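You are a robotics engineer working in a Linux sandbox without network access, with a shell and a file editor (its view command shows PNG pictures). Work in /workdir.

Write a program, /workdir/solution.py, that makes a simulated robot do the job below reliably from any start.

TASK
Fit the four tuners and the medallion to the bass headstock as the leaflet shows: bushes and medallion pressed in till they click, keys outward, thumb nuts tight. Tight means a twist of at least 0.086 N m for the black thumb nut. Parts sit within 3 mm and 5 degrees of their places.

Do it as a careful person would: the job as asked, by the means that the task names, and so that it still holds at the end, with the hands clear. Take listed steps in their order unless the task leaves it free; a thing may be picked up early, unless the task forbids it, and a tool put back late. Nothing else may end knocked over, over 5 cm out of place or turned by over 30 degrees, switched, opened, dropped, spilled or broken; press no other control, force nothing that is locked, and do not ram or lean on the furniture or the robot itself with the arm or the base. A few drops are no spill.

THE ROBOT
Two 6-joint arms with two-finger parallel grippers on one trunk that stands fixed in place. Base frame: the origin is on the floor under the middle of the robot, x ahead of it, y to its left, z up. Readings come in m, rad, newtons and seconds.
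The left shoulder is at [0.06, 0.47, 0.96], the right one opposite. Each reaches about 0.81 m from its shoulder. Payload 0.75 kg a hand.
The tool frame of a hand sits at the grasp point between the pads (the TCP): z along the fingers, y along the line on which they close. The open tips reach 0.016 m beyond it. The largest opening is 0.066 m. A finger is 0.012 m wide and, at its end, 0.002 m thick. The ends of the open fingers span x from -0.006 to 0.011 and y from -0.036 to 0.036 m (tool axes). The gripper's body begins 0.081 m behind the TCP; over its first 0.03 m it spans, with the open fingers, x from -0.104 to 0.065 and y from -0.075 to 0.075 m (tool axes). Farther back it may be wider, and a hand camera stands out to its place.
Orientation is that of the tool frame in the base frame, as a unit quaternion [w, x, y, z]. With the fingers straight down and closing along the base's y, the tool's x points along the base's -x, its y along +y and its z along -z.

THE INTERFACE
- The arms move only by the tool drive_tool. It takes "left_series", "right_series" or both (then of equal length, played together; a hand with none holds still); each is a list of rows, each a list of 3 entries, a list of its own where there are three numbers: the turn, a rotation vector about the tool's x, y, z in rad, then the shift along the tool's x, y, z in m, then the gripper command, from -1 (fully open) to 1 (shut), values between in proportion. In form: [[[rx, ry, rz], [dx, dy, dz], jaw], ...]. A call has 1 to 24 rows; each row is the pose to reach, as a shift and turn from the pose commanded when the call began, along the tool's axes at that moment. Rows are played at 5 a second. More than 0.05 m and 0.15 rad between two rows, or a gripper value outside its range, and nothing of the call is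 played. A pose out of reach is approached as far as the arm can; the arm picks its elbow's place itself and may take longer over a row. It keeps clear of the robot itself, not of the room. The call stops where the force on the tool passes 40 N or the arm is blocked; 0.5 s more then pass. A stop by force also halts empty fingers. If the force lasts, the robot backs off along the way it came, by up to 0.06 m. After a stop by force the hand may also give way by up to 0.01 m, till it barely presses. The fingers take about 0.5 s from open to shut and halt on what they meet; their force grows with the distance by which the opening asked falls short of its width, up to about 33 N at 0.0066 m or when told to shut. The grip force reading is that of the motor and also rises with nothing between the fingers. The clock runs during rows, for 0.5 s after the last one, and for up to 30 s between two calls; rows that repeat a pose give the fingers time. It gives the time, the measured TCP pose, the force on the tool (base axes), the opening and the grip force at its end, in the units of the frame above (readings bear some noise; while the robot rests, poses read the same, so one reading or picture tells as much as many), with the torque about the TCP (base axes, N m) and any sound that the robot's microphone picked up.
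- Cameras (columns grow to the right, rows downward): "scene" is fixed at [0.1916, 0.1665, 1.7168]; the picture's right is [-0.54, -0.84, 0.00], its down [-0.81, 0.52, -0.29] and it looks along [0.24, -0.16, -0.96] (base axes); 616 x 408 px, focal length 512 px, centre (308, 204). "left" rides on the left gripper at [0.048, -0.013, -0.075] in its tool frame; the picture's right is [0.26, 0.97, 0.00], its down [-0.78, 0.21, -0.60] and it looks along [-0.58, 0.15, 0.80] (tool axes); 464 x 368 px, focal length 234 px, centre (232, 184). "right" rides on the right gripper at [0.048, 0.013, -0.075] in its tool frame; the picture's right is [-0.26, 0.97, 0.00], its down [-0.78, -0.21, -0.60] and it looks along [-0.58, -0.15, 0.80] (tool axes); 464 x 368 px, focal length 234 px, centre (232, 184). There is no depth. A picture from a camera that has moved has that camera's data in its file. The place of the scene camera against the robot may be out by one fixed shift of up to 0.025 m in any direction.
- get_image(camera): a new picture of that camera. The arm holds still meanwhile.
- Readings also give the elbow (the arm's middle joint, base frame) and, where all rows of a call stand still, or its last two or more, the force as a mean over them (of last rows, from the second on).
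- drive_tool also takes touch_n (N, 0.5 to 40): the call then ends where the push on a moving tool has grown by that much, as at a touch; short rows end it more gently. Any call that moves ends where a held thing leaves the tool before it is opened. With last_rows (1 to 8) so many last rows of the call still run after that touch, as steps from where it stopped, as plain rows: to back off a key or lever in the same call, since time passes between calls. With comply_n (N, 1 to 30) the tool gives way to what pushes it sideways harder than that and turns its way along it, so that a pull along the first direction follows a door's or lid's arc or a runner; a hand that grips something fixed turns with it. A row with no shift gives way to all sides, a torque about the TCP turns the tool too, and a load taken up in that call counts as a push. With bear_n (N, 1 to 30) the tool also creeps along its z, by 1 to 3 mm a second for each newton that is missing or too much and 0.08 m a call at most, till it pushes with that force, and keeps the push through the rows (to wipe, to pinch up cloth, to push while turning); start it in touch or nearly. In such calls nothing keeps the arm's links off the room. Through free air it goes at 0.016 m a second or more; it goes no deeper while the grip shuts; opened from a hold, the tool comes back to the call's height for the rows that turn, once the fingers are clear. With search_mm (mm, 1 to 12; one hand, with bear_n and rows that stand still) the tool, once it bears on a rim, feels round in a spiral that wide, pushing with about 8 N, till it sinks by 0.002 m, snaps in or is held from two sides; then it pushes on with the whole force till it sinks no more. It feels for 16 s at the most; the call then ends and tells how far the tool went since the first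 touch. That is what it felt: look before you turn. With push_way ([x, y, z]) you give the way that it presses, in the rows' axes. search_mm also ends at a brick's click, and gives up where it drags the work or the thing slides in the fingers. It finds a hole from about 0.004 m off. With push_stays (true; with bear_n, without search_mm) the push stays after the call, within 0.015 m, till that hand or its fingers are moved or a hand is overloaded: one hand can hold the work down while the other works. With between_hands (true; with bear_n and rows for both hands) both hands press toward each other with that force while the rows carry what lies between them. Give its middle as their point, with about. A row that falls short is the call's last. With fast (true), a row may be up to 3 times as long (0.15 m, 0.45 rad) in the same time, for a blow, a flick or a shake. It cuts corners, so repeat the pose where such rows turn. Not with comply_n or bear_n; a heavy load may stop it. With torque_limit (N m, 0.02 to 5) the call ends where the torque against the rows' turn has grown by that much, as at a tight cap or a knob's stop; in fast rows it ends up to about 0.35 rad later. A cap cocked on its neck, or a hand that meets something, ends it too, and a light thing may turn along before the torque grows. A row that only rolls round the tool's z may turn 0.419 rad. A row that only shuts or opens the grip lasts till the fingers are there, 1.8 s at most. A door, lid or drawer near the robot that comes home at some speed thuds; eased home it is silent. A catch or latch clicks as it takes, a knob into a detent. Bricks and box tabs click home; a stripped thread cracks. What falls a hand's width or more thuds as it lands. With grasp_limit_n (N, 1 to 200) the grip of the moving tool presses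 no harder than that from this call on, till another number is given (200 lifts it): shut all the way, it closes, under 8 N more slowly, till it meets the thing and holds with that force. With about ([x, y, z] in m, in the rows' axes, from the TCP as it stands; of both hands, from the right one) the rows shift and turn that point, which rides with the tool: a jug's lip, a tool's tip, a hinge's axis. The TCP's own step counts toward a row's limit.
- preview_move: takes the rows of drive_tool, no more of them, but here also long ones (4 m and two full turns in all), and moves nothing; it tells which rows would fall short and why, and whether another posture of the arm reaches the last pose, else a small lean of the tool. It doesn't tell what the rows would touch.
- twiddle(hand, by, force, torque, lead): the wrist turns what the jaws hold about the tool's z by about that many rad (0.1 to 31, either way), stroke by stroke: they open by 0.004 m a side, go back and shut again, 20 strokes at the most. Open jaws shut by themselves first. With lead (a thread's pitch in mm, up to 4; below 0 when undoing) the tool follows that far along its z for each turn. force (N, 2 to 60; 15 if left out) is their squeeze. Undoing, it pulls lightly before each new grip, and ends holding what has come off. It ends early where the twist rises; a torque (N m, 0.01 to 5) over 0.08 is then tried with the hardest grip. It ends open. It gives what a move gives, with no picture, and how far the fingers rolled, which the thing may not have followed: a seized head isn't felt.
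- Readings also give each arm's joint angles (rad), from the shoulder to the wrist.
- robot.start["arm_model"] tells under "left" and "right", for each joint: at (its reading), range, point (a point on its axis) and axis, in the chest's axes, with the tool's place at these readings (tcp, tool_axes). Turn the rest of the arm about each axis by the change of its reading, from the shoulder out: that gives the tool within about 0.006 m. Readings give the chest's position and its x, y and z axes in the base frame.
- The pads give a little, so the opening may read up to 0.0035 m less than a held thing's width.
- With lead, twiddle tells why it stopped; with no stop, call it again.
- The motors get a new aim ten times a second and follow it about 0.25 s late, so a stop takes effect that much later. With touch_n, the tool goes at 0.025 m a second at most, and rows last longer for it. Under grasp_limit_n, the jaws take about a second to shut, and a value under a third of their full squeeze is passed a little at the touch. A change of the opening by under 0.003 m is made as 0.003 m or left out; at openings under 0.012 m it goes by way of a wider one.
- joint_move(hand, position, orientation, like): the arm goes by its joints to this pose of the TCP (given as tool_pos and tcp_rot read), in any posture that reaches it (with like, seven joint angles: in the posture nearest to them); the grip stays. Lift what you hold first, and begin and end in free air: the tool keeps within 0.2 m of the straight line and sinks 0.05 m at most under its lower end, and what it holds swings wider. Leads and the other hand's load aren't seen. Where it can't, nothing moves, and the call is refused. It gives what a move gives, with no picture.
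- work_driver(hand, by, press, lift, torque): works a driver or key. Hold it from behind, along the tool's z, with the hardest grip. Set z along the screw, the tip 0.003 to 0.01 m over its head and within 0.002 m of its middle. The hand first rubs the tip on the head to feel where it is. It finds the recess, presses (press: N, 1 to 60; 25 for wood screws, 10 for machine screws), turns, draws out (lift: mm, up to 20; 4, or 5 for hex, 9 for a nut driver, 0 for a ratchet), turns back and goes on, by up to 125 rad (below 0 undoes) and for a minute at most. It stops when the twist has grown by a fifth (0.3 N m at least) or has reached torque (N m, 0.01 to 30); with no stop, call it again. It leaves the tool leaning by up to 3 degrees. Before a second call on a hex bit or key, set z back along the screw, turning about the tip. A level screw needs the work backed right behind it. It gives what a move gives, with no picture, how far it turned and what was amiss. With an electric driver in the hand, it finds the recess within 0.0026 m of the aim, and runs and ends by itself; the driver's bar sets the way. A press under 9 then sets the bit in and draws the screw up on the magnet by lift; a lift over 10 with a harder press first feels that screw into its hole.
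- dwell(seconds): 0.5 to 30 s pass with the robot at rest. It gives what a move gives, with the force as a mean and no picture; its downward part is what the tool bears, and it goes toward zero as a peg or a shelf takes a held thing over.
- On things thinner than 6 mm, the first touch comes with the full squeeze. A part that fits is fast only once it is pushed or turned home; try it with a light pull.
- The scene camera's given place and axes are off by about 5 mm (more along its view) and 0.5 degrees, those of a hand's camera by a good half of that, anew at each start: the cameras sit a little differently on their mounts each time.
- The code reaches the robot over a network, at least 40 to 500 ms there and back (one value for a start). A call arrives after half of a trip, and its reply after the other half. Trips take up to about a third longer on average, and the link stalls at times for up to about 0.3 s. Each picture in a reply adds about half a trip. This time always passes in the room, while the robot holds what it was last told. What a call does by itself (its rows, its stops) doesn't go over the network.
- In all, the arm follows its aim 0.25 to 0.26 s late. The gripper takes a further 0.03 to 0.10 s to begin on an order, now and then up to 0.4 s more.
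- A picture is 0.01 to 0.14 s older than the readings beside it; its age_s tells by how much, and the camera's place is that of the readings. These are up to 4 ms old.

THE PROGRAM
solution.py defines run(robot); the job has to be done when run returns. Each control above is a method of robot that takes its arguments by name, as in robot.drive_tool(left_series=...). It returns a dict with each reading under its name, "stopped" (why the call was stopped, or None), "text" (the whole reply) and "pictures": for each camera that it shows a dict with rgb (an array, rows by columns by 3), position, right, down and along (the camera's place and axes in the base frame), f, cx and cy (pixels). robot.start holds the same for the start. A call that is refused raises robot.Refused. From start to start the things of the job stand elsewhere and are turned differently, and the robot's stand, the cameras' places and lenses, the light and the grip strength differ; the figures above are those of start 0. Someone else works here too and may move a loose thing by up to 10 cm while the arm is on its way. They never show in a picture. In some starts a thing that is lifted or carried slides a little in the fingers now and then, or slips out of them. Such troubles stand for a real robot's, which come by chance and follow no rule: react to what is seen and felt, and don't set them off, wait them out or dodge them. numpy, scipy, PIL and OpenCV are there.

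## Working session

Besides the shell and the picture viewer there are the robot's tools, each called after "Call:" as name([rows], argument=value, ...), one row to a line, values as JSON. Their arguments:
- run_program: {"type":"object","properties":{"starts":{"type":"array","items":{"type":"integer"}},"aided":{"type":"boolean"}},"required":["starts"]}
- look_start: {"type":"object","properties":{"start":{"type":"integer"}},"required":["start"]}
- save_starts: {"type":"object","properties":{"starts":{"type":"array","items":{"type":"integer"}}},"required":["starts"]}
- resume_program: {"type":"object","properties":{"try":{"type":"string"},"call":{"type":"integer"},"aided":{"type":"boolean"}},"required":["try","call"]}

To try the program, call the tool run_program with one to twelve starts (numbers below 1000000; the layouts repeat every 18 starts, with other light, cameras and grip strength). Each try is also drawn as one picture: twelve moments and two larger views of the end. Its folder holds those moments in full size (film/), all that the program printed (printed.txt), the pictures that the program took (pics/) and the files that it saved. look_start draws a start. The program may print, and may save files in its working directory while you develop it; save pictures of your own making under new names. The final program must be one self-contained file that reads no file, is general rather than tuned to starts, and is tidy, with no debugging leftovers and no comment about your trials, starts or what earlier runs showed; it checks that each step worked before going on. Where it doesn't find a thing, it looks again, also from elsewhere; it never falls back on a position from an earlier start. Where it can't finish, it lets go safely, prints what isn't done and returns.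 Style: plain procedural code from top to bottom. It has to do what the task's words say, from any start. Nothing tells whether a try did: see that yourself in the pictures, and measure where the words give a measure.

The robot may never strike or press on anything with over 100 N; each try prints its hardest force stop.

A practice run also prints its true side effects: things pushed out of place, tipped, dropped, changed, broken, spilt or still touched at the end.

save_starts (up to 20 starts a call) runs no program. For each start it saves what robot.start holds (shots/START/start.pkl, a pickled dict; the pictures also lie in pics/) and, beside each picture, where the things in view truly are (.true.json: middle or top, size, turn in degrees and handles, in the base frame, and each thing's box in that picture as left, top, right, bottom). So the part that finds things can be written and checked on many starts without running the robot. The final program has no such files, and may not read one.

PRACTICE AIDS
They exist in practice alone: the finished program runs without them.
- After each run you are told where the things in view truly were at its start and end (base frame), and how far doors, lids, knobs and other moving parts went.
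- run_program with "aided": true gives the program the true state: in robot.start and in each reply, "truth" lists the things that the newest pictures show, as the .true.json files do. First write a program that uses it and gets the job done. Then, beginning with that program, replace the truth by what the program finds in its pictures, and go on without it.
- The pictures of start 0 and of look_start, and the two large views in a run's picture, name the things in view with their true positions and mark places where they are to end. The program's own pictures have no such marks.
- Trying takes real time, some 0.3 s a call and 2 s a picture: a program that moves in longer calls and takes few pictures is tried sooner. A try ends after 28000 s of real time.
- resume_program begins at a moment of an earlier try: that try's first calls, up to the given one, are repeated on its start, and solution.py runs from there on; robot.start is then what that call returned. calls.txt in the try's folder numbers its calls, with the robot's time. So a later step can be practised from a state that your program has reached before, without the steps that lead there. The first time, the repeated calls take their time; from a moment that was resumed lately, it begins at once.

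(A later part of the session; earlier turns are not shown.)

```bash
cd /workdir; ls runs/003_start0 runs/003_start0/pics; cat runs/003_start0/printed.txt | cut -c1-1200 | head -80; head -8 runs/003_start0/calls.txt | cut -c1-300
```

```text
runs/003_start0:
calls.txt
film
film.png
log.pkl
pics
printed.txt
solution.py

runs/003_start0/pics:
000_left.json
000_left.png
000_right.json
000_right.png
000_scene.json
000_scene.png
003_left.json
003_left.png
006_left.json
006_left.png
008_left.json
008_left.png
011_left.json
011_left.png
014_left.json
014_left.png
016_left.json
016_left.png
018_left.json
018_left.png
021_left.json
021_left.png
023_left.json
023_left.png
025_left.json
025_left.png
027_left.json
027_left.png
030_scene.json
030_scene.png
032_right.json
032_right.png
034_right.json
034_right.png
038_right.json
038_right.png
041_right.json
041_right.png
043_right.json
043_right.png
046_right.json
046_right.png
[{'name': 'tuner plate', 'centre': [0.455, 0.162, 0.746], 'size': [0.065, 0.078, 0.012], 'yaw': -78.0, 'tilt': 0, 'foot_top_z': [0.74, 0.753]}, {'name': 'geared string post', 'centre': [0.441, -0.069, 0.769], 'size': [0.023, 0.023, 0.051], 'yaw': -90.0, 'tilt': 0, 'foot_top_z': [0.743, 0.794]}, {'name': 'tuner plate', 'centre': [0.424, 0.283, 0.746], 'size': [0.065, 0.078, 0.012], 'yaw': -104.0, 'tilt': 0, 'foot_top_z': [0.74, 0.753]}, {'name': 'geared string post', 'centre': [0.441, -0.123, 0.769], 'size': [0.023, 0.023, 0.051], 'yaw': -90.0, 'tilt': 0, 'foot_top_z': [0.743, 0.794]}, {'name': 'tuner plate', 'centre': [0.574, 0.18, 0.746], 'size': [0.065, 0.078, 0.012], 'yaw': -75.0, 'tilt': 0, 'foot_top_z': [0.74, 0.753]}, {'name': 'geared string post', 'centre': [0.441, -0.177, 0.769], 'size': [0.023, 0.023, 0.051], 'yaw': -90.0, 'tilt': 0, 'foot_top_z': [0.743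, 0.794]}, {'name': 'tuner plate', 'centre': [0.565, 0.317, 0.746], 'size': [0.065, 0.078, 0.012], 'yaw': -90.0, 'tilt': 0, 'foot_top_z': [0.74, 0.753]}, {'name': 'geared string post', 'centre': [0.441, -0.231, 0.769], 'size': [0.023, 0.023, 0.051], 'yaw': -90.0, 'tilt': 0, 'foot_top_z': [0.743, 0.794]}, {'name': 'brass bus
right t 2.0 cmd [ 0.3 -0.3  1. ] err [-0.   2.7 -1.2] rerr [-0.23  0.69  0.11] F [4.8, 4.6, 0.5] gap 0.0659 0.0 stop None pics []
time: 2.0
left_tool_pos: [0.3559, 0.2184, 1.0519]
left_tcp_rot: [-0.006, 0.001, 1.0, 0.006]
left_wrist_force: [-1.7, 1.7, -1.6]
left_ft_torque: [-0.16, -0.11, 0.0]
left_finger_gap: 0.0659
left_finger_force: 0.1
left_joint angles: [0.705, 0.108, 0.0, 1.463, 0.0, 1.588, 0.702]
left_elbow: [0.13, 0.4109, 1.2521]
right_tool_pos: [0.3, -0.2973, 0.9988]
right_tcp_rot: [-0.006, -0.001, 1.0, -0.002]
right_wrist_force: [4.8, 4.6, 0.5]
right_ft_torque: [-0.14, 0.09, 0.01]
right_finger_gap: 0.0659
right_finger_force: 0.0
right_joint angles: [0.621, -0.178, 0.0, 1.974, 0.003, 1.358, 0.618]
right_elbow: [0.065, -0.467, 1.2661]
right joints allow a turn about the tool's z of: [2.443, -3.665]
chest position: [-0.0001, -0.0002, 0.9598]
chest axes: [[1.0, 0.0, 0.0], [0.0, 1.0, 0.0], [0.0, 0.0, 1.0]]
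dict_keys(['stopped', 'text', 'time', 'left_tool_pos', 'left_tcp_rot', 'left_wrist_force', 'left_ft_torque', 'left_finger_gap', 'left_finger_force', 'left_joint angles', 'left_elbow', 'right_tool_pos', 'right_tcp_rot', 'right_wrist_force', 'right_ft_torque', 'right_finger_gap', 'right_finger_force', 'right_joint angles', 'right_elbow', "right joints allow a turn about the tool's z of", 'chest position', 'chest axes', 'truth', 'pictures'])
left t 3.6 cmd [0.45 0.2  0.95] err [-1.8  3.   2.8] rerr [ 0.11  0.46 -0.11] F [-8.0, 5.6, -1.4] gap 0.0659 0.1 stop None pics []
taken
dict_keys(['stopped', 'text', 'taken', 'truth', 'pictures'])
left t 5.1 cmd [0.45 0.16 0.85] err [1.3 1.  6.7] rerr [-0.34 -0.11 -0.34] F [1.4, -0.7, 2.6] gap 0.0659 0.1 stop None pics []
left t 6.5 cmd [0.45 0.16 0.8 ] err [ 2.6 -1.4  5.2] rerr [-0.34 -0.23 -0.11] F [1.3, -1.9, 2.7] gap 0.0659 0.0 stop None pics []
left t 7.8 cmd [0.45 0.16 0.87] err [ -3.6   3.1 -11.6] rerr [ 0.8   1.38 -0.11] F [0.4, 0.8, -4.5] gap 0.0659 0.0 stop None pics []
left t 9.4 cmd [0.5  0.05 0.9 ] err [-7.3 19.4 -5.3] rerr [-0.    0.23 -0.34] F [-4.7, 4.1, 0.1] gap 0.0659 0.1 stop None pics []
left t 10.9 cmd [0.5  0.05 0.84] err [ -7.8  19.5 -16.4] rerr [ 0.69  1.03 -0.23] F [12.9, -11.3, -0.1] gap 0.0659 0.0 stop None pics []
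left t 12.7 cmd [0.5  0.05 0.84] err [ -8.2  21.1 -20. ] rerr [ 1.15  1.03 -0.23] F [13.8, -14.1, -1.8] gap 0.033 0.0 stop None pics []
left t 14.4 cmd [0.5  0.05 0.84] err [ -8.2  21.  -19.5] rerr [ 1.15  1.03 -0.23] F [3.2, -2.5, -2.8] gap 0.016 0.1 stop None pics []
left t 16.2 cmd [0.5  0.05 0.84] err [ -8.6  21.4 -20.4] rerr [ 1.15  1.15 -0.23] F [8.3, -7.5, -3.5] gap 0.0 25.9 stop None pics []
left t 18.0 cmd [0.36 0.1  0.85] err [-10.1  21.1 -15.1] rerr [ 0.69  0.34 -0.23] F [6.0, -6.6, -2.6] gap 0.0659 0.0 stop None pics []
left t 19.3 cmd [0.36 0.11 0.8 ] err [-6.3 16.1 -3. ] rerr [-0.34 -0.57  0.11] F [1.2, -1.4, 2.2] gap 0.0659 0.1 stop None pics []
left t 20.8 cmd [0.36 0.   0.81] err [-8.9 20.7 -6.8] rerr [ 0.23 -0.34 -0.34] F [-5.5, 9.4, 1.3] gap 0.0659 0.0 stop None pics []
left t 23.8 cmd [0.33 0.33 1.  ] err [-6.1 18.4 -7.4] rerr [-0.34 -0.34 -0.11] F [6.8, -2.4, -0.1] gap 0.0659 0.0 stop None pics []
right t 25.9 cmd [ 0.4  -0.12  0.9 ] err [ 0.3 -1.6 -0.3] rerr [0.11 0.23 0.11] F [-6.6, -6.9, -1.2] gap 0.0659 0.0 stop None pics []
right t 27.5 cmd [ 0.36 -0.12  0.81] err [2.3 4.  5.1] rerr [ 0.34 -0.23  0.  ] F [1.4, 0.6, 3.2] gap 0.0659 0.1 stop None pics []
right t 28.9 cmd [ 0.36 -0.12  0.85] err [ -4.4  -3.  -10.8] rerr [-1.15  1.15  0.11] F [0.2, 0.8, -4.1] gap 0.0659 0.0 stop None pics []
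right t 30.3 cmd [ 0.44 -0.12  0.83] err [-2.9  0.9 -1.3] rerr [ 0.11  0.23 -0.11] F [-7.7, -6.5, 0.8] gap 0.0659 0.1 stop None pics []
right t 31.6 cmd [ 0.44 -0.12  0.87] err [ -4.7  -1.4 -16.2] rerr [-1.15  1.49  0.11] F [-0.6, 0.4, -4.9] gap 0.0659 0.0 stop None pics []
right t 32.9 cmd [0.5  0.05 0.86] err [-33.1 -86.6   2.8] rerr [-0.34  0.57  0.23] F [-5.5, -5.3, 1.0] gap 0.0659 0.0 stop None pics []
right t 33.9 cmd [0.55 0.05 1.02] err [ -82.5  -86.3 -153.4] rerr [-0.11  0.46  0.23] F [-1.9, -2.5, 1.4] gap 0.0659 0.1 stop None pics []
right t 35.8 cmd [ 0.55 -0.08  1.02] err [ -85.7  -85.7 -164.2] rerr [-0.57  1.15 -0.23] F [9.3, 7.5, -2.0] gap 0.0659 0.1 stop None pics []
right t 38.5 cmd [ 0.3 -0.3  1. ] err [ -82.7  -86.7 -151.3] rerr [0.34 0.11 0.23] F [5.6, 2.7, -2.3] gap 0.0659 0.0 stop None pics []
1 2.0 s drive_tool
2 3.6 s drive_tool
3 3.7 s get_image
4 5.1 s drive_tool
5 5.2 s get_image
6 6.5 s drive_tool
7 6.5 s get_image
8 7.8 s drive_tool
```

View /workdir/runs/003_start0/film.png

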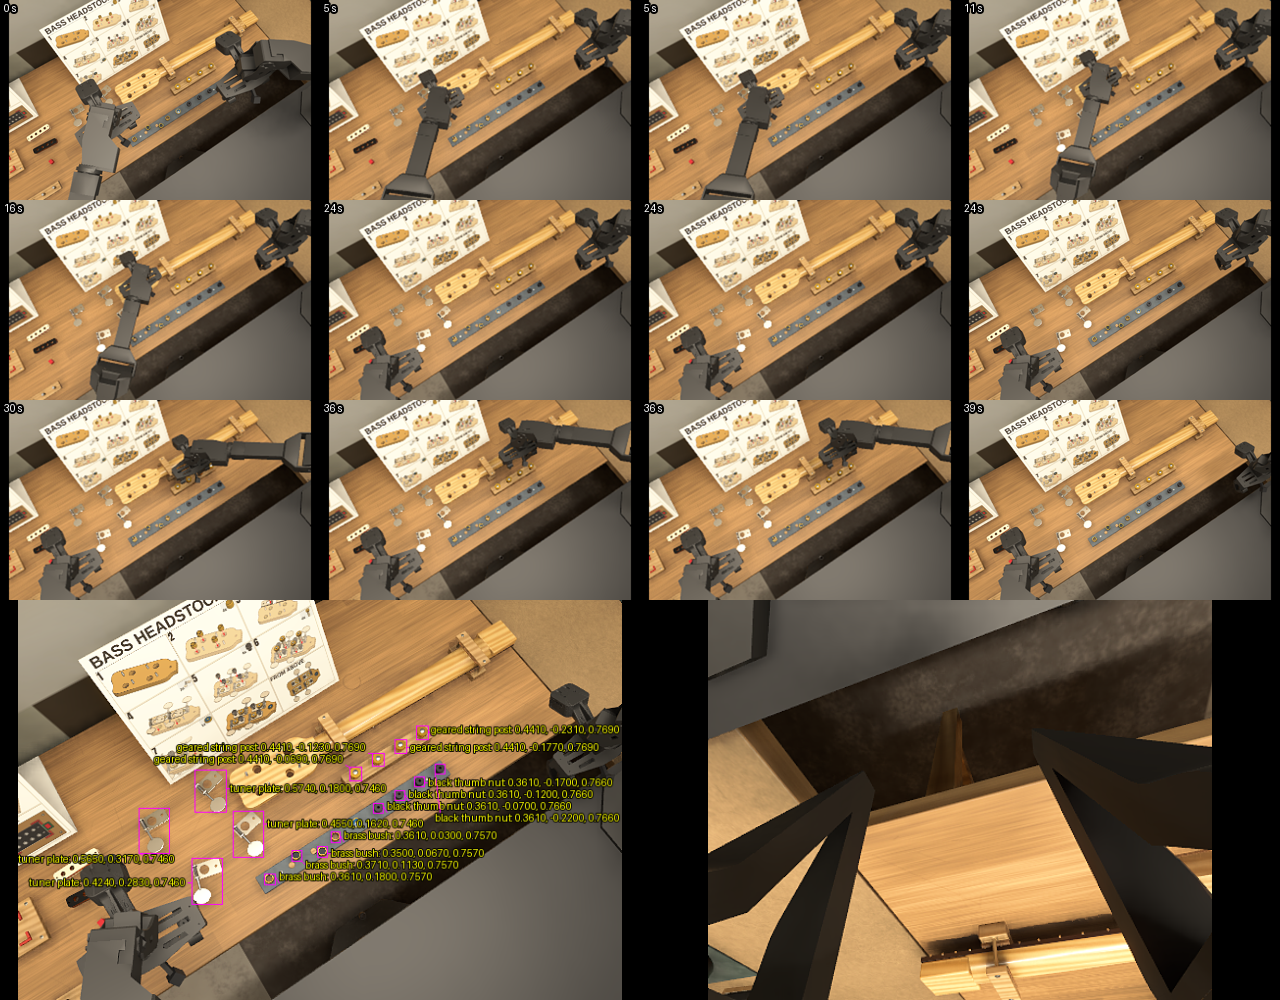

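```bash
cd /workdir; cat > dev/mont.py <<'E'
import sys, cv2, numpy as np
def mont(files,out,cols=3,scale=1.0,crop=None):
    ims=[]
    for f in files:
        im=cv2.imread(f) if isinstance(f,str) else f
        if crop: im=im[crop[1]:crop[3],crop[0]:crop[2]]
        im=cv2.resize(im,None,fx=scale,fy=scale,interpolation=cv2.INTER_CUBIC if scale>1 else cv2.INTER_AREA)
        if isinstance(f,str): cv2.putText(im,f.split('/')[-1][:-4],(3,14),0,0.5,(0,255,0),1)
        ims.append(im)
    H=max(i.shape[0] for i in ims);W=max(i.shape[1] for i in ims)
    rows=(len(ims)+cols-1)//cols
    o=np.zeros((rows*H,cols*W,3),np.uint8)
    for k,im in enumerate(ims): o[k//cols*H:k//cols*H+im.shape[0],k%cols*W:k%cols*W+im.shape[1]]=im
    cv2.imwrite(out,o)
if __name__=='__main__':
    import glob
    run=glob.glob(f'/workdir/runs/{int(sys.argv[1]):03d}_*')[0]
    cols=int(sys.argv[2]);scale=float(sys.argv[3])
    crop=None; args=sys.argv[4:]
    if ',' in args[0]: crop=[int(x) for x in args[0].split(',')]; args=args[1:]
    allf=sorted(glob.glob(run+'/pics/*.png'),key=lambda f:int(f.split('/')[-1].split('_')[0]))
    fs=[]
    for a in args:
        lo,hi=(a.split('-')+[a])[:2] if '-' in a else (a,a)
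        fs+=[f for f in allf if int(lo)<=int(f.split('/')[-1].split('_')[0])<=int(hi)]
    mont(fs,'/workdir/v/m.png',cols,scale,crop)
E
python3 dev/mont.py 3 2 1.7 8 16 25 27 34 38
```

```text
(no output)
```

View /workdir/v/m.png

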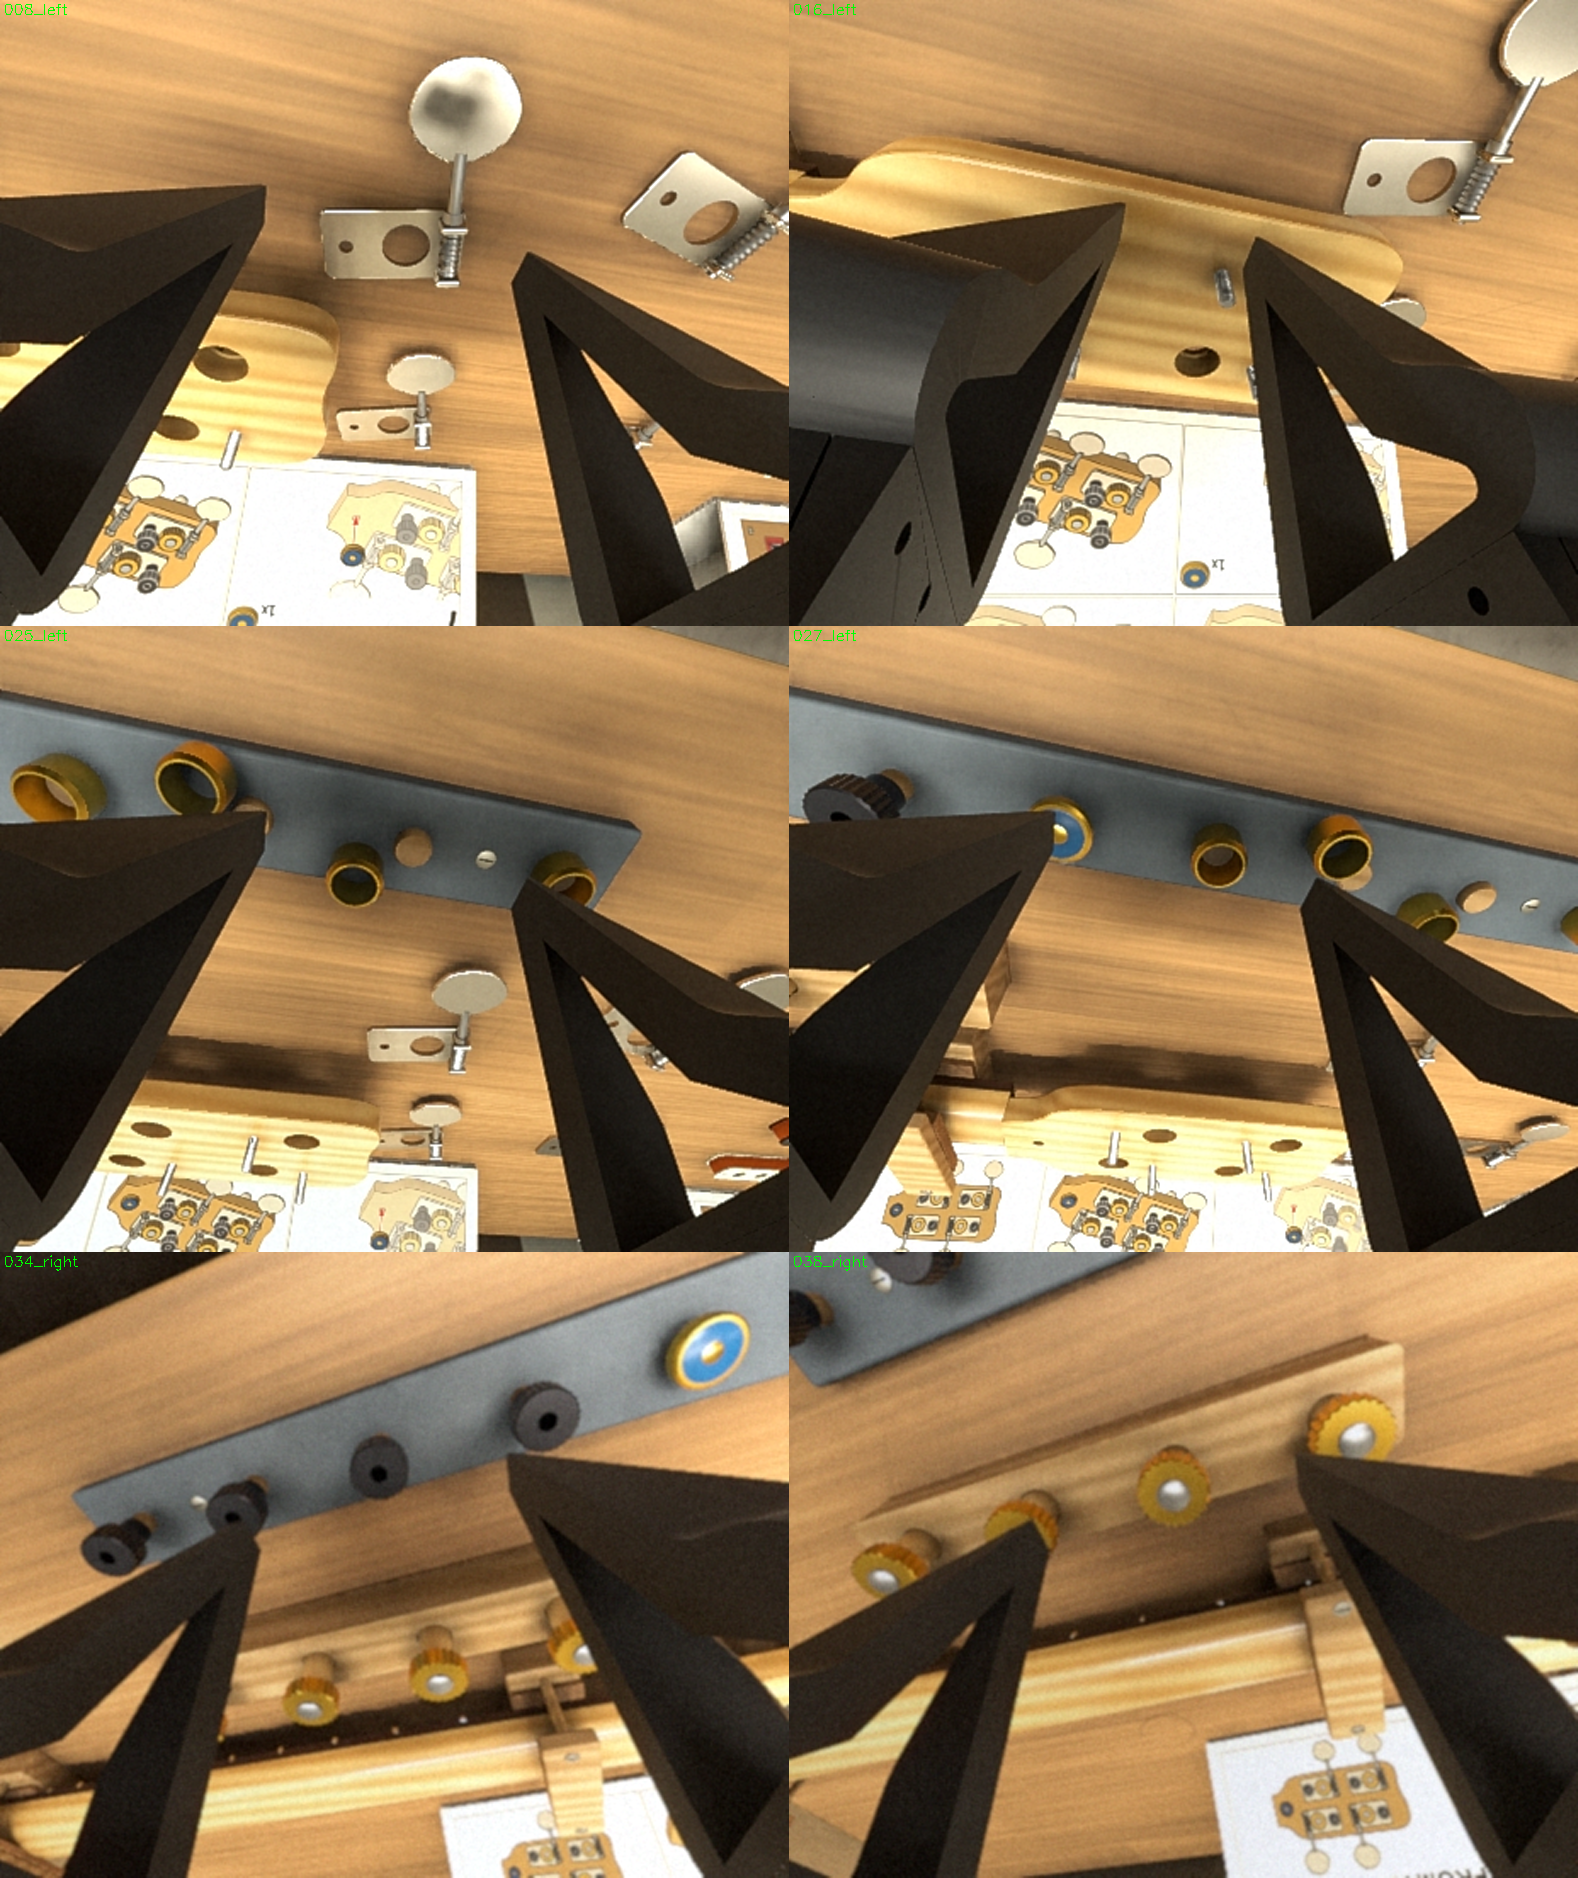

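```bash
cd /workdir; cat > dev/geo.py <<'E'
import pickle, json, numpy as np, cv2
from scipy.optimize import least_squares
from scipy.spatial.transform import Rotation as Rot
def camR(p): return np.array([p['right'],p['down'],p['along']],float)
def proj(P,C,R,p):
    q=(np.asarray(P)-C)@R.T
    return np.stack([p['cx']+p['f']*q[...,0]/q[...,2],p['cy']+p['f']*q[...,1]/q[...,2]],-1)
def calib(i):
    d=pickle.load(open(f'/workdir/shots/{i}/start.pkl','rb')); p=d['pictures']['scene']
    T=[t for t in json.load(open(f'/workdir/shots/{i}/pics/000_scene.true.json'))['things'] if 'box' in t and t['name'] in('brass bush','black thumb nut')]
    return p,T
def ortho(p,C,R,z,x0,x1,y0,y1,res):
    X,Y=np.meshgrid(np.arange(x1,x0,-res),np.arange(y1,y0,-res),indexing='ij')
    uv=proj(np.stack([X,Y,np.full_like(X,z)],-1),C,R,p).astype(np.float32)-0.5
    return cv2.remap(p['rgb'],uv[...,0],uv[...,1],cv2.INTER_CUBIC)
if __name__=='__main__':
    from mont import mont
    ims=[]
    for i in (0,2,1,9,10,14,12,5):
        p,T=calib(i)
        o=ortho(p,p['position'],camR(p),0.785,0.40,0.62,-0.14,0.18,0.0004)[...,::-1].copy()
        for x in np.arange(0.40,0.62,0.05):
            cv2.line(o,(0,int((0.62-x)/0.0004)),(800,int((0.62-x)/0.0004)),(255,0,0),1); cv2.putText(o,'%.2f'%x,(0,int((0.62-x)/0.0004)),0,0.4,(255,0,0))
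        for y in np.arange(-0.1,0.18,0.05):
            cv2.line(o,(int((0.18-y)/0.0004),0),(int((0.18-y)/0.0004),800),(255,0,0),1); cv2.putText(o,'%.2f'%y,(int((0.18-y)/0.0004),12),0,0.4,(255,0,0))
        ims.append(o)
    mont(ims[:6],'/workdir/v/m.png',2,1.0)
E
cd dev; python3 geo.py
```

```text
(no output)
```

View /workdir/v/m.png

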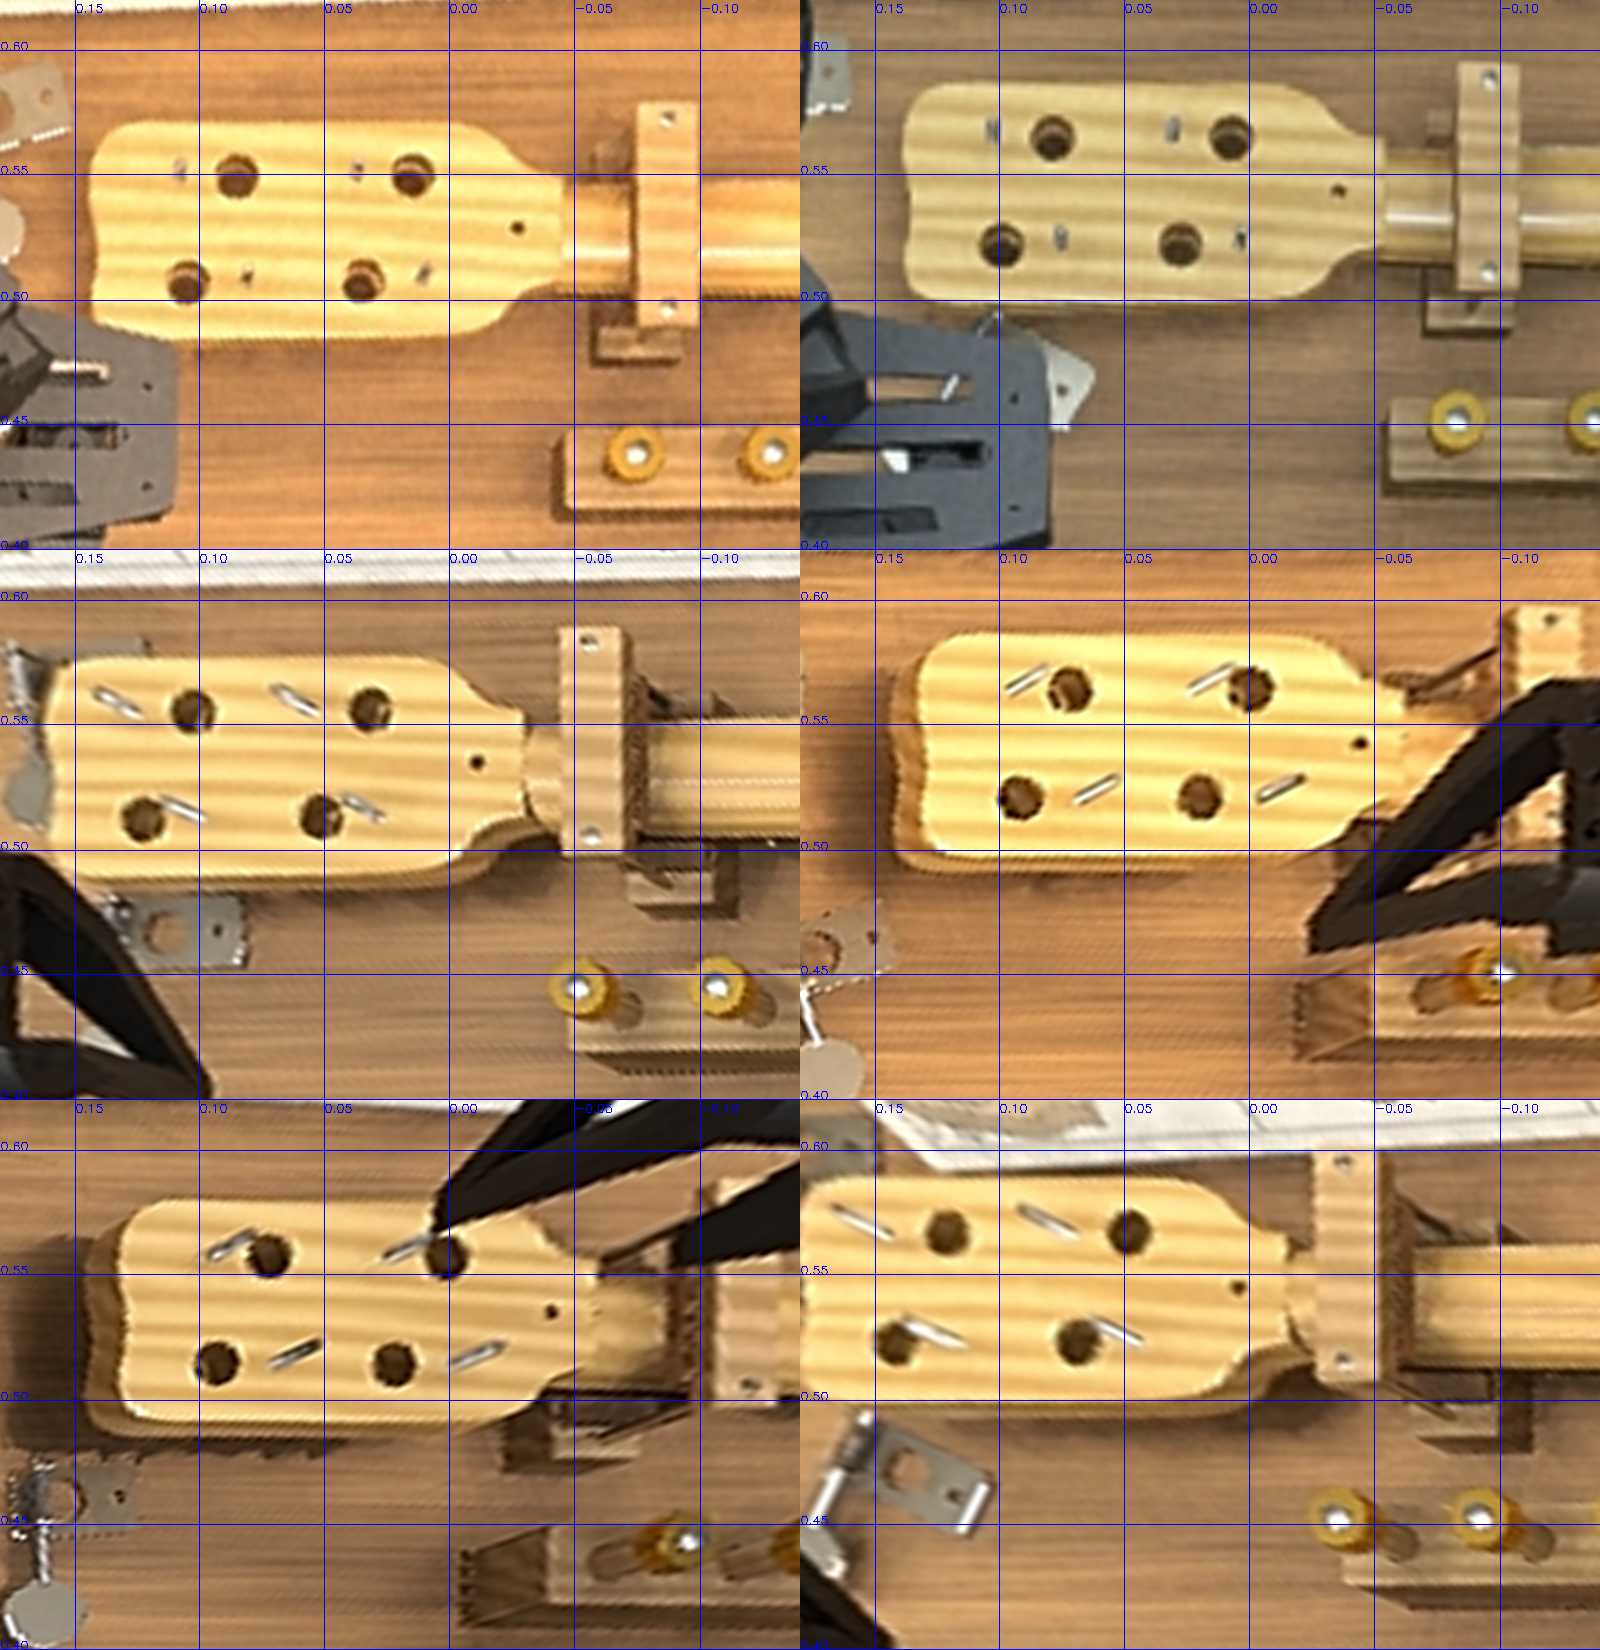

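```bash
cd /workdir; cat > dev/kin0.py <<'E'
import pickle, numpy as np
from scipy.spatial.transform import Rotation as Rot
def fk(m,q,chest=np.array([0,0,0.96])):
    R=np.eye(3);t=np.zeros(3)
    for j in range(7):
        a=np.array(m['axis'][j]); 
        if not a.any(): continue
        a=a/np.linalg.norm(a); p=np.array(m['point'][j])
        Rj=Rot.from_rotvec(a*(q[j]-m['at'][j])).as_matrix()
        t=t+R@(p-Rj@p); R=R@Rj
    return R@np.array(m['tcp'])+t+chest, R@np.array(m['tool_axes']).T
if __name__=='__main__':
    np.set_printoptions(precision=4,suppress=True,linewidth=200)
    d=pickle.load(open('/workdir/shots/0/start.pkl','rb'))
    L=pickle.load(open('/workdir/runs/003_start0/log.pkl','rb'))
    for e in L:
        h=e['cam']
        if h=='scene': continue
        r=e['r'];q=r[h+'_joint angles']
        p,R=fk(d['arm_model'][h],q)
        qq=r[h+'_tcp_rot'];Rm=Rot.from_quat(qq[1:]+qq[:1]).as_matrix()
        w=np.array(r[h+'_tool_pos'])-Rm[:,2]*0.1997-np.array([0.06,0.47 if h=='left' else -0.47,0.96])
        pic=e['pic']
        print(h,q,(p-r[h+'_tool_pos'])*1000,np.degrees(Rot.from_matrix(R@Rm.T).as_rotvec()),'%.4f'%np.linalg.norm(w), Rm.T@(pic['position']-r[h+'_tool_pos']))
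    for i in range(0,18,3):
        d=pickle.load(open(f'/workdir/shots/{i}/start.pkl','rb'))
        for h in('left','right'):
            m=d['arm_model'][h];P=np.array(m['point'])
            p,R=fk(m,np.zeros(7))
            qq=d[h+'_tcp_rot'];Rm=Rot.from_quat(qq[1:]+qq[:1]).as_matrix();pic=d['pictures'][h]
            print(i,h,np.linalg.norm(P[3]-P[1]).round(4),np.linalg.norm(P[5]-P[3]).round(4),np.linalg.norm(P[5]-m['tcp']).round(4),p,R.ravel().round(3),Rm.T@(pic['position']-d[h+'_tool_pos']),Rm.T@pic['along'])
E
cd dev; python3 kin0.py
```

```text
left [0.6, 0.426, 0.0, 1.333, 0.005, 1.391, 0.595] [ 0.2378  0.1645 -0.1339] [-0.0748  0.0636 -0.0718] 0.5104 [ 0.0485 -0.0123 -0.0747]
left [0.667, 0.609, 0.0, 1.356, 0.005, 1.169, 0.66] [ 0.2292 -0.3424  0.2834] [-0.1302 -0.0999  0.1022] 0.5068 [ 0.0488 -0.0127 -0.075 ]
left [0.668, 0.696, 0.0, 1.386, 0.005, 1.052, 0.663] [0.4063 0.3238 0.2771] [-0.1184  0.0058  0.0177] 0.5017 [ 0.0487 -0.0123 -0.0747]
left [0.745, 1.117, 0.0, 0.265, 0.003, 1.763, 0.74] [ 0.5145  0.3741 -0.228 ] [ 0.0108 -0.0067  0.0706] 0.6054 [ 0.0487 -0.0128 -0.0751]
left [0.747, 1.098, 0.0, 0.543, 0.003, 1.524, 0.742] [-0.4969  0.0515 -0.821 ] [ 0.0984  0.0354 -0.0014] 0.5969 [ 0.0493 -0.0122 -0.0731]
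left [0.747, 1.096, 0.0, 0.557, -0.002, 1.515, 0.742] [-0.1836 -0.1086 -0.2077] [-0.0335 -0.0316 -0.0188] 0.5962 [ 0.0489 -0.0126 -0.0747]
left [0.747, 1.096, 0.0, 0.557, -0.002, 1.515, 0.742] [-0.1836 -0.0086 -0.7077] [-0.0335 -0.0316 -0.0188] 0.5963 [ 0.0489 -0.0125 -0.0747]
left [0.747, 1.093, 0.0, 0.564, -0.002, 1.511, 0.742] [-0.0442 -0.1675 -0.1216] [-0.0338 -0.1461 -0.0203] 0.5959 [ 0.049  -0.0126 -0.0747]
left [0.88, 0.518, 0.0, 1.6, -0.003, 1.037, 0.876] [-0.2969 -0.4695  0.3913] [ 0.002  -0.0032 -0.0401] 0.4623 [ 0.0489 -0.0126 -0.075 ]
left [0.864, 0.571, 0.0, 1.658, -0.003, 0.901, 0.867] [ 0.1763  0.637  -0.0664] [-0.0698  0.0026  0.0002] 0.4515 [ 0.0488 -0.0123 -0.075 ]
left [0.998, 0.819, 0.0, 1.157, -0.005, 1.166, 0.995] [-0.0478 -0.125   0.1131] [-0.0616  0.0981  0.1071] 0.5371 [ 0.0487 -0.0126 -0.0754]
right [0.796, 0.524, 0.0, 1.354, 0.005, 1.267, 0.792] [-0.3047  0.1809 -0.2089] [-0.0629  0.0563 -0.0218] 0.5068 [ 0.0482  0.0136 -0.075 ]
right [0.862, 0.574, 0.0, 1.578, 0.003, 0.983, 0.86] [-0.0044 -0.746   0.0303] [ 0.0356  0.0453 -0.0308] 0.4673 [ 0.0481  0.0132 -0.0749]
right [0.747, 0.71, 0.0, 1.274, 0.005, 1.161, 0.747] [ 0.0183 -0.4985 -0.2098] [-0.0555  0.0464 -0.0503] 0.5199 [ 0.0483  0.0134 -0.0748]
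right [0.815, 1.162, 0.0, 0.283, 0.005, 1.709, 0.812] [-0.0867 -0.3716 -0.2394] [ 0.0216  0.0757 -0.0695] 0.6055 [ 0.0482  0.0133 -0.0755]
right [0.815, 1.168, 0.0, 0.257, 0.005, 1.723, 0.812] [-0.1576 -0.1132  0.1003] [ 0.0422 -0.046  -0.0645] 0.6059 [ 0.0484  0.0136 -0.0746]
right [0.644, 0.656, 0.0, 1.276, 0.005, 1.234, 0.644] [-0.2328  0.1841 -0.0916] [-0.0518  0.0885  0.0811] 0.5193 [ 0.0481  0.0135 -0.075 ]
0 left 0.3059 0.3 0.1997 [0.1197 0.47   1.7598] [ 1.     0.001 -0.001 -0.001  1.     0.     0.001  0.     1.   ] [ 0.0487 -0.0123 -0.0748] [-0.5767  0.1505  0.803 ]
0 right 0.3058 0.3001 0.1997 [ 0.1195 -0.4701  1.7598] [ 1.    -0.001 -0.001  0.001  1.    -0.     0.001  0.     1.   ] [ 0.0482  0.0135 -0.075 ] [-0.5751 -0.1547  0.8033]
3 left 0.3058 0.3 0.1997 [0.1194 0.4701 1.7597] [ 1.     0.001 -0.001 -0.001  1.     0.     0.001 -0.     1.   ] [ 0.0488 -0.0126 -0.0752] [-0.5772  0.1529  0.8022]
3 right 0.3059 0.3 0.1998 [ 0.1194 -0.4701  1.7599] [ 1.    -0.001 -0.001  0.001  1.    -0.     0.001  0.     1.   ] [ 0.0482  0.0133 -0.0751] [-0.5763 -0.1538  0.8027]
6 left 0.3059 0.3 0.1997 [0.1195 0.47   1.7597] [ 1.     0.001 -0.001 -0.001  1.     0.     0.001 -0.     1.   ] [ 0.0491 -0.0125 -0.075 ] [-0.5755  0.1515  0.8036]
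6 right 0.3059 0.3 0.1997 [ 0.1195 -0.47    1.7597] [ 1.    -0.001 -0.001  0.001  1.    -0.     0.001 -0.     1.   ] [ 0.0484  0.0135 -0.075 ] [-0.5764 -0.1538  0.8026]
9 left 0.3058 0.3001 0.1997 [0.1195 0.47   1.7598] [ 1.     0.001 -0.001 -0.001  1.    -0.     0.001  0.     1.   ] [ 0.0487 -0.0123 -0.0754] [-0.5763  0.1538  0.8026]
9 right 0.3058 0.3 0.1997 [ 0.1195 -0.47    1.7597] [ 1.    -0.001 -0.001  0.001  1.     0.     0.001  0.     1.   ] [ 0.0475  0.0137 -0.0752] [-0.5761 -0.1526  0.803 ]
12 left 0.3058 0.3 0.1997 [0.1195 0.47   1.7597] [ 1.     0.001 -0.001 -0.001  1.     0.     0.001  0.     1.   ] [ 0.0487 -0.0124 -0.075 ] [-0.5775  0.1537  0.8018]
12 right 0.3059 0.3 0.1997 [ 0.1196 -0.4699  1.7597] [ 1.    -0.001 -0.001  0.001  1.     0.     0.001 -0.     1.   ] [ 0.0479  0.0134 -0.0749] [-0.5775 -0.154   0.8017]
15 left 0.3059 0.2999 0.1998 [0.1194 0.4701 1.7597] [ 1.     0.001 -0.001 -0.001  1.     0.     0.001 -0.     1.   ] [ 0.0474 -0.0129 -0.0752] [-0.5766  0.1534  0.8025]
15 right 0.3059 0.3 0.1997 [ 0.1195 -0.47    1.7598] [ 1.    -0.001 -0.001  0.001  1.     0.     0.001 -0.     1.   ] [ 0.0479  0.012  -0.075 ] [-0.5756 -0.1548  0.803 ]
```

```bash
cd /workdir; cat > dev/base.py <<'E'
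import numpy as np, cv2, pickle, time
from scipy.spatial.transform import Rotation as Rot
np.set_printoptions(precision=4,suppress=True,linewidth=200)
def quat_R(q): return Rot.from_quat([q[1],q[2],q[3],q[0]]).as_matrix()
def pose(r,h): return np.array(r[h+'_tool_pos']),quat_R(r[h+'_tcp_rot'])
def Rz(a): c,s=np.cos(a),np.sin(a); return np.array([[c,-s,0],[s,c,0],[0,0,1.]])
def Ry(a): c,s=np.cos(a),np.sin(a); return np.array([[c,0,s],[0,1.,0],[-s,0,c]])
def Rx(a): c,s=np.cos(a),np.sin(a); return np.array([[1.,0,0],[0,c,-s],[0,s,c]])
SH={'left':np.array([0.06,0.47,0.96]),'right':np.array([0.06,-0.47,0.96])}
SG={'left':np.array([-1,1,1,-1,1,-1.]),'right':np.ones(6)}
UP=np.array([0.0595,0,0.3]);L2=0.3;L3=0.1997
def joints(r,h): return np.delete(np.array(r[h+'_joint angles']),2)*SG[h]
def chain(h,q):
    R0=Rz(q[0]);R1=R0@Ry(q[1]);R2=R1@Ry(q[2]);R3=R2@Rz(q[3]);R4=R3@Ry(q[4]);R5=R4@Rz(q[5])
    s=SH[h];e=s+R1@UP;w=e+R2[:,2]*L2;p=w+R5[:,2]*L3
    ax=np.array([R0[:,2],R1[:,1],R2[:,1],R3[:,2],R4[:,1],R5[:,2]]);pt=np.array([s,s,e,w,w,w])
    return p,R5,ax,pt
def fk(h,q): return chain(h,q)[:2]
def jac(h,q):
    p,R,ax,pt=chain(h,q); return np.vstack([np.cross(ax,p-pt).T,ax.T])
def ik(h,p,R):
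    w=p-R[:,2]*L3-SH[h];q0=np.arctan2(w[1],w[0]);r=np.hypot(w[0],w[1]);d=np.linalg.norm(w);L1=np.linalg.norm(UP);a0=np.arctan2(UP[0],UP[2])
    b=np.arccos(np.clip((d*d-L1*L1-L2*L2)/(2*L1*L2),-1,1))
    q1=np.arctan2(r,w[2])-np.arctan2(L2*np.sin(b),L1+L2*np.cos(b))-a0;q2=b+a0
    M=(Rz(q0)@Ry(q1+q2)).T@R
    return np.array([q0,q1,q2,np.arctan2(M[1,2],M[0,2]),np.arccos(np.clip(M[2,2],-1,1)),np.arctan2(M[2,1],-M[2,0])])
DOWN=np.diag([-1.,1.,-1.])
def att(head,lean,roll=0): return Rz(head)@Ry(-lean)@DOWN@Rz(roll)
def azim(h,p): return np.arctan2(p[1]-SH[h][1],p[0]-SH[h][0])
S={}
LOG=[]
def init(robot):
    S['robot']=robot; S['r']=robot.start
    for h in('left','right'):
        p,R=pose(robot.start,h); S[h]=dict(p=p,R=R,jaw=-1.)
def strip(r): return {k:v for k,v in r.items() if k not in('pictures','truth')}
def go(h,p=None,R=None,jaw=None,step=0.04,hold=1,quiet=False,**kw):
    c=S[h]
    p=c['p'] if p is None else np.array(p,float); R=c['R'] if R is None else R
    jaw=c['jaw'] if jaw is None else jaw
    while True:
        d=c['R'].T@(p-c['p']); w=Rot.from_matrix(c['R'].T@R).as_rotvec()
        n=max(1,int(np.ceil(max(np.linalg.norm(d)/step,np.linalg.norm(w)/0.14))))
        m=min(n,24-hold)
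        rows=[[list(w*k/n),list(d*k/n),jaw] for k in range(1,m+1)]
        rows+=[rows[-1]]*hold
        r=S['robot'].drive_tool(**{h+'_series':rows},**kw)
        c['p']=c['p']+c['R']@d*m/n; c['R']=c['R']@Rot.from_rotvec(w*m/n).as_matrix(); c['jaw']=jaw
        S['r']=r
        if m==n or r['stopped']: break
    pm,Rm=pose(r,h)
    LOG.append(dict(kind='move',h=h,p=c['p'],R=c['R'],r=strip(r)))
    if not quiet: print(h,'t',r['time'],'cmd',np.round(c['p'],4),'err',np.round((pm-c['p'])*1000,1),'rerr',np.round(np.degrees(Rot.from_matrix(Rm@c['R'].T).as_rotvec()),2),'F',r[h+'_wrist_force'],'gap',r[h+'_finger_gap'],r[h+'_finger_force'],'stop',r['stopped'])
    return r
def snap(cam,tag=''):
    r=S['robot'].get_image(camera=cam)
    LOG.append(dict(kind='pic',tag=tag,cam=cam,pic=r['pictures'][cam],r=strip(S['r']),truth=r.get('truth')))
    return r
def save(): pickle.dump(LOG,open('log.pkl','wb'))
E
cat dev/base.py > solution.py; cat >> solution.py <<'E'
def run(robot):
    init(robot)
    rng=np.random.default_rng(0)
    go('right',[0.30,-0.30,1.0],DOWN)
    for h,p,lean in(('left',[0.50,0.08,0.92],0.4),('left',[0.36,0.15,0.87],0.0),('right',[0.42,-0.22,0.90],0.4)):
        R=att(azim(h,p),lean);go(h,p,R);q0=ik(h,np.array(p),R)
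        amp=np.array([0.02,0.02,0.03,0.03,0.03,0.03])
        for s in list(np.arange(0,1.01,0.125))+list(np.arange(0.875,-1.01,-0.125))+list(np.arange(-0.875,0.01,0.125)):
            go(h,*fk(h,q0+amp*s),hold=0,quiet=True)
        for k in range(3):
            go(h,hold=0,quiet=True)
        go(h,hold=20,quiet=True)
        for k in range(25):
            go(h,*fk(h,q0+amp*rng.uniform(-1,1,6)),hold=0,quiet=True)
            if k%5==0: go(h,hold=0,quiet=True)
    save()
E
```

```text
(no output)
```

Call:
run_program(starts=[1,2])

```text
start 1: the program ran to its end; ended at 193 s after 205 calls; force stops 0; side effects: none; picture: runs/004_start1/film.png
truly, at the start (base frame, m): tuner plate middle [0.461, 0.142, 0.746], turned -88.0 degrees; geared string post middle [0.441, -0.069, 0.769], turned -90.0 degrees; tuner plate middle [0.433, 0.295, 0.746], turned -68.0 degrees; geared string post middle [0.441, -0.123, 0.769], turned -90.0 degrees; tuner plate middle [0.568, 0.176, 0.746], turned -80.0 degrees; geared string post middle [0.441, -0.177, 0.769], turned -90.0 degrees; tuner plate middle [0.571, 0.329, 0.746], turned -76.0 degrees; geared string post middle [0.441, -0.231, 0.769], turned -90.0 degrees; brass bush middle [0.361, 0.18, 0.757], turned -91.0 degrees; black thumb nut middle [0.361, -0.07, 0.766], turned -90.0 degrees; brass bush middle [0.361, 0.13, 0.757], turned -90.0 degrees; black thumb nut middle [0.361, -0.12, 0.766], turned -90.0 degrees; brass bush middle [0.35, 0.097, 0.757], turned -88.0 degrees; black thumb nut middle [0.361, -0.17, 0.766], turned -90.0 degrees; brass bush middle [0.361, 0.03, 0.757], turned -90.0 degrees; black thumb nut middle [0.361, -0.22, 0.766], turned -90.0 degrees
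truly, at the end (base frame, m): tuner plate middle [0.461, 0.142, 0.746], turned -88.0 degrees; geared string post middle [0.441, -0.069, 0.769], turned -90.0 degrees; tuner plate middle [0.433, 0.295, 0.746], turned -68.0 degrees; geared string post middle [0.441, -0.123, 0.769], turned -90.0 degrees; tuner plate middle [0.568, 0.176, 0.746], turned -80.0 degrees; geared string post middle [0.441, -0.177, 0.769], turned -90.0 degrees; tuner plate middle [0.571, 0.329, 0.746], turned -76.0 degrees; geared string post middle [0.441, -0.231, 0.769], turned -90.0 degrees; brass bush middle [0.361, 0.18, 0.757], turned -91.0 degrees; black thumb nut middle [0.361, -0.07, 0.766], turned -90.0 degrees; brass bush middle [0.361, 0.13, 0.757], turned -90.0 degrees; black thumb nut middle [0.361, -0.12, 0.766], turned -90.0 degrees; brass bush middle [0.35, 0.097, 0.757], turned -88.0 degrees; black thumb nut middle [0.361, -0.17, 0.766], turned -90.0 degrees; brass bush middle [0.361, 0.03, 0.757], turned -90.0 degrees; black thumb nut middle [0.361, -0.22, 0.766], turned -90.0 degrees
right t 1.8 cmd [ 0.3 -0.3  1. ] err [ 0.4  0.8 -0.3] rerr [-0.    0.46  0.  ] F [5.2, 3.8, 1.7] gap 0.066 0.1 stop None
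left t 4.0 cmd [0.5  0.08 0.92] err [-2.6  2.8  1.6] rerr [0.22 0.53 0.21] F [-6.5, 6.3, 0.0] gap 0.066 0.0 stop None
left t 67.2 cmd [0.36 0.15 0.87] err [ 0.4 -0.4 -7. ] rerr [0.24 0.27 0.18] F [6.6, -5.8, -2.0] gap 0.066 0.0 stop None
right t 131.1 cmd [ 0.42 -0.22  0.9 ] err [-2.3 -0.4 -0.3] rerr [-0.06  0.42  0.02] F [-5.4, -3.6, 1.4] gap 0.066 0.1 stop None

start 2: the program ran to its end; ended at 233 s after 205 calls; force stops 0; side effects: none; picture: runs/004_start2/film.png
truly, at the start (base frame, m): tuner plate middle [0.46, 0.117, 0.746], turned -120.0 degrees; geared string post middle [0.441, -0.069, 0.769], turned -90.0 degrees; tuner plate middle [0.453, 0.282, 0.746], turned -59.0 degrees; geared string post middle [0.441, -0.123, 0.769], turned -90.0 degrees; tuner plate middle [0.574, 0.203, 0.746], turned -89.0 degrees; geared string post middle [0.441, -0.177, 0.769], turned -90.0 degrees; tuner plate middle [0.614, 0.334, 0.746], turned -62.0 degrees; geared string post middle [0.441, -0.231, 0.769], turned -90.0 degrees; brass bush middle [0.361, 0.18, 0.757], turned -90.0 degrees; black thumb nut middle [0.361, -0.07, 0.766], turned -90.0 degrees; brass bush middle [0.354, 0.115, 0.757], turned -93.0 degrees; black thumb nut middle [0.361, -0.12, 0.766], turned -90.0 degrees; brass bush middle [0.361, 0.08, 0.757], turned -90.0 degrees; black thumb nut middle [0.361, -0.17, 0.766], turned -90.0 degrees; brass bush middle [0.361, 0.03, 0.757], turned -90.0 degrees; black thumb nut middle [0.361, -0.22, 0.766], turned -90.0 degrees
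truly, at the end (base frame, m): tuner plate middle [0.46, 0.117, 0.746], turned -120.0 degrees; geared string post middle [0.441, -0.069, 0.769], turned -90.0 degrees; tuner plate middle [0.453, 0.282, 0.746], turned -59.0 degrees; geared string post middle [0.441, -0.123, 0.769], turned -90.0 degrees; tuner plate middle [0.574, 0.203, 0.746], turned -89.0 degrees; geared string post middle [0.441, -0.177, 0.769], turned -90.0 degrees; tuner plate middle [0.614, 0.334, 0.746], turned -62.0 degrees; geared string post middle [0.441, -0.231, 0.769], turned -90.0 degrees; brass bush middle [0.361, 0.18, 0.757], turned -90.0 degrees; black thumb nut middle [0.361, -0.07, 0.766], turned -90.0 degrees; brass bush middle [0.354, 0.115, 0.757], turned -93.0 degrees; black thumb nut middle [0.361, -0.12, 0.766], turned -90.0 degrees; brass bush middle [0.361, 0.08, 0.757], turned -90.0 degrees; black thumb nut middle [0.361, -0.17, 0.766], turned -90.0 degrees; brass bush middle [0.361, 0.03, 0.757], turned -90.0 degrees; black thumb nut middle [0.361, -0.22, 0.766], turned -90.0 degrees
right t 1.9 cmd [ 0.3 -0.3  1. ] err [-0.9  2.3 -1.5] rerr [-0.11  0.57  0.23] F [4.9, 3.0, 1.6] gap 0.0659 0.0 stop None
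left t 4.3 cmd [0.5  0.08 0.92] err [-1.2  1.5  1.5] rerr [0.12 0.33 0.33] F [-4.2, 2.6, 0.7] gap 0.0659 0.0 stop None
left t 81.7 cmd [0.36 0.15 0.87] err [ 2.8 -0.5 -5.4] rerr [0.2  0.16 0.18] F [5.9, -6.3, -2.2] gap 0.0659 0.1 stop None
right t 158.4 cmd [ 0.42 -0.22  0.9 ] err [-4.2  2.3 -1.3] rerr [0.23 0.63 0.1 ] F [-5.2, -3.5, 1.6] gap 0.0659 0.1 stop None
```

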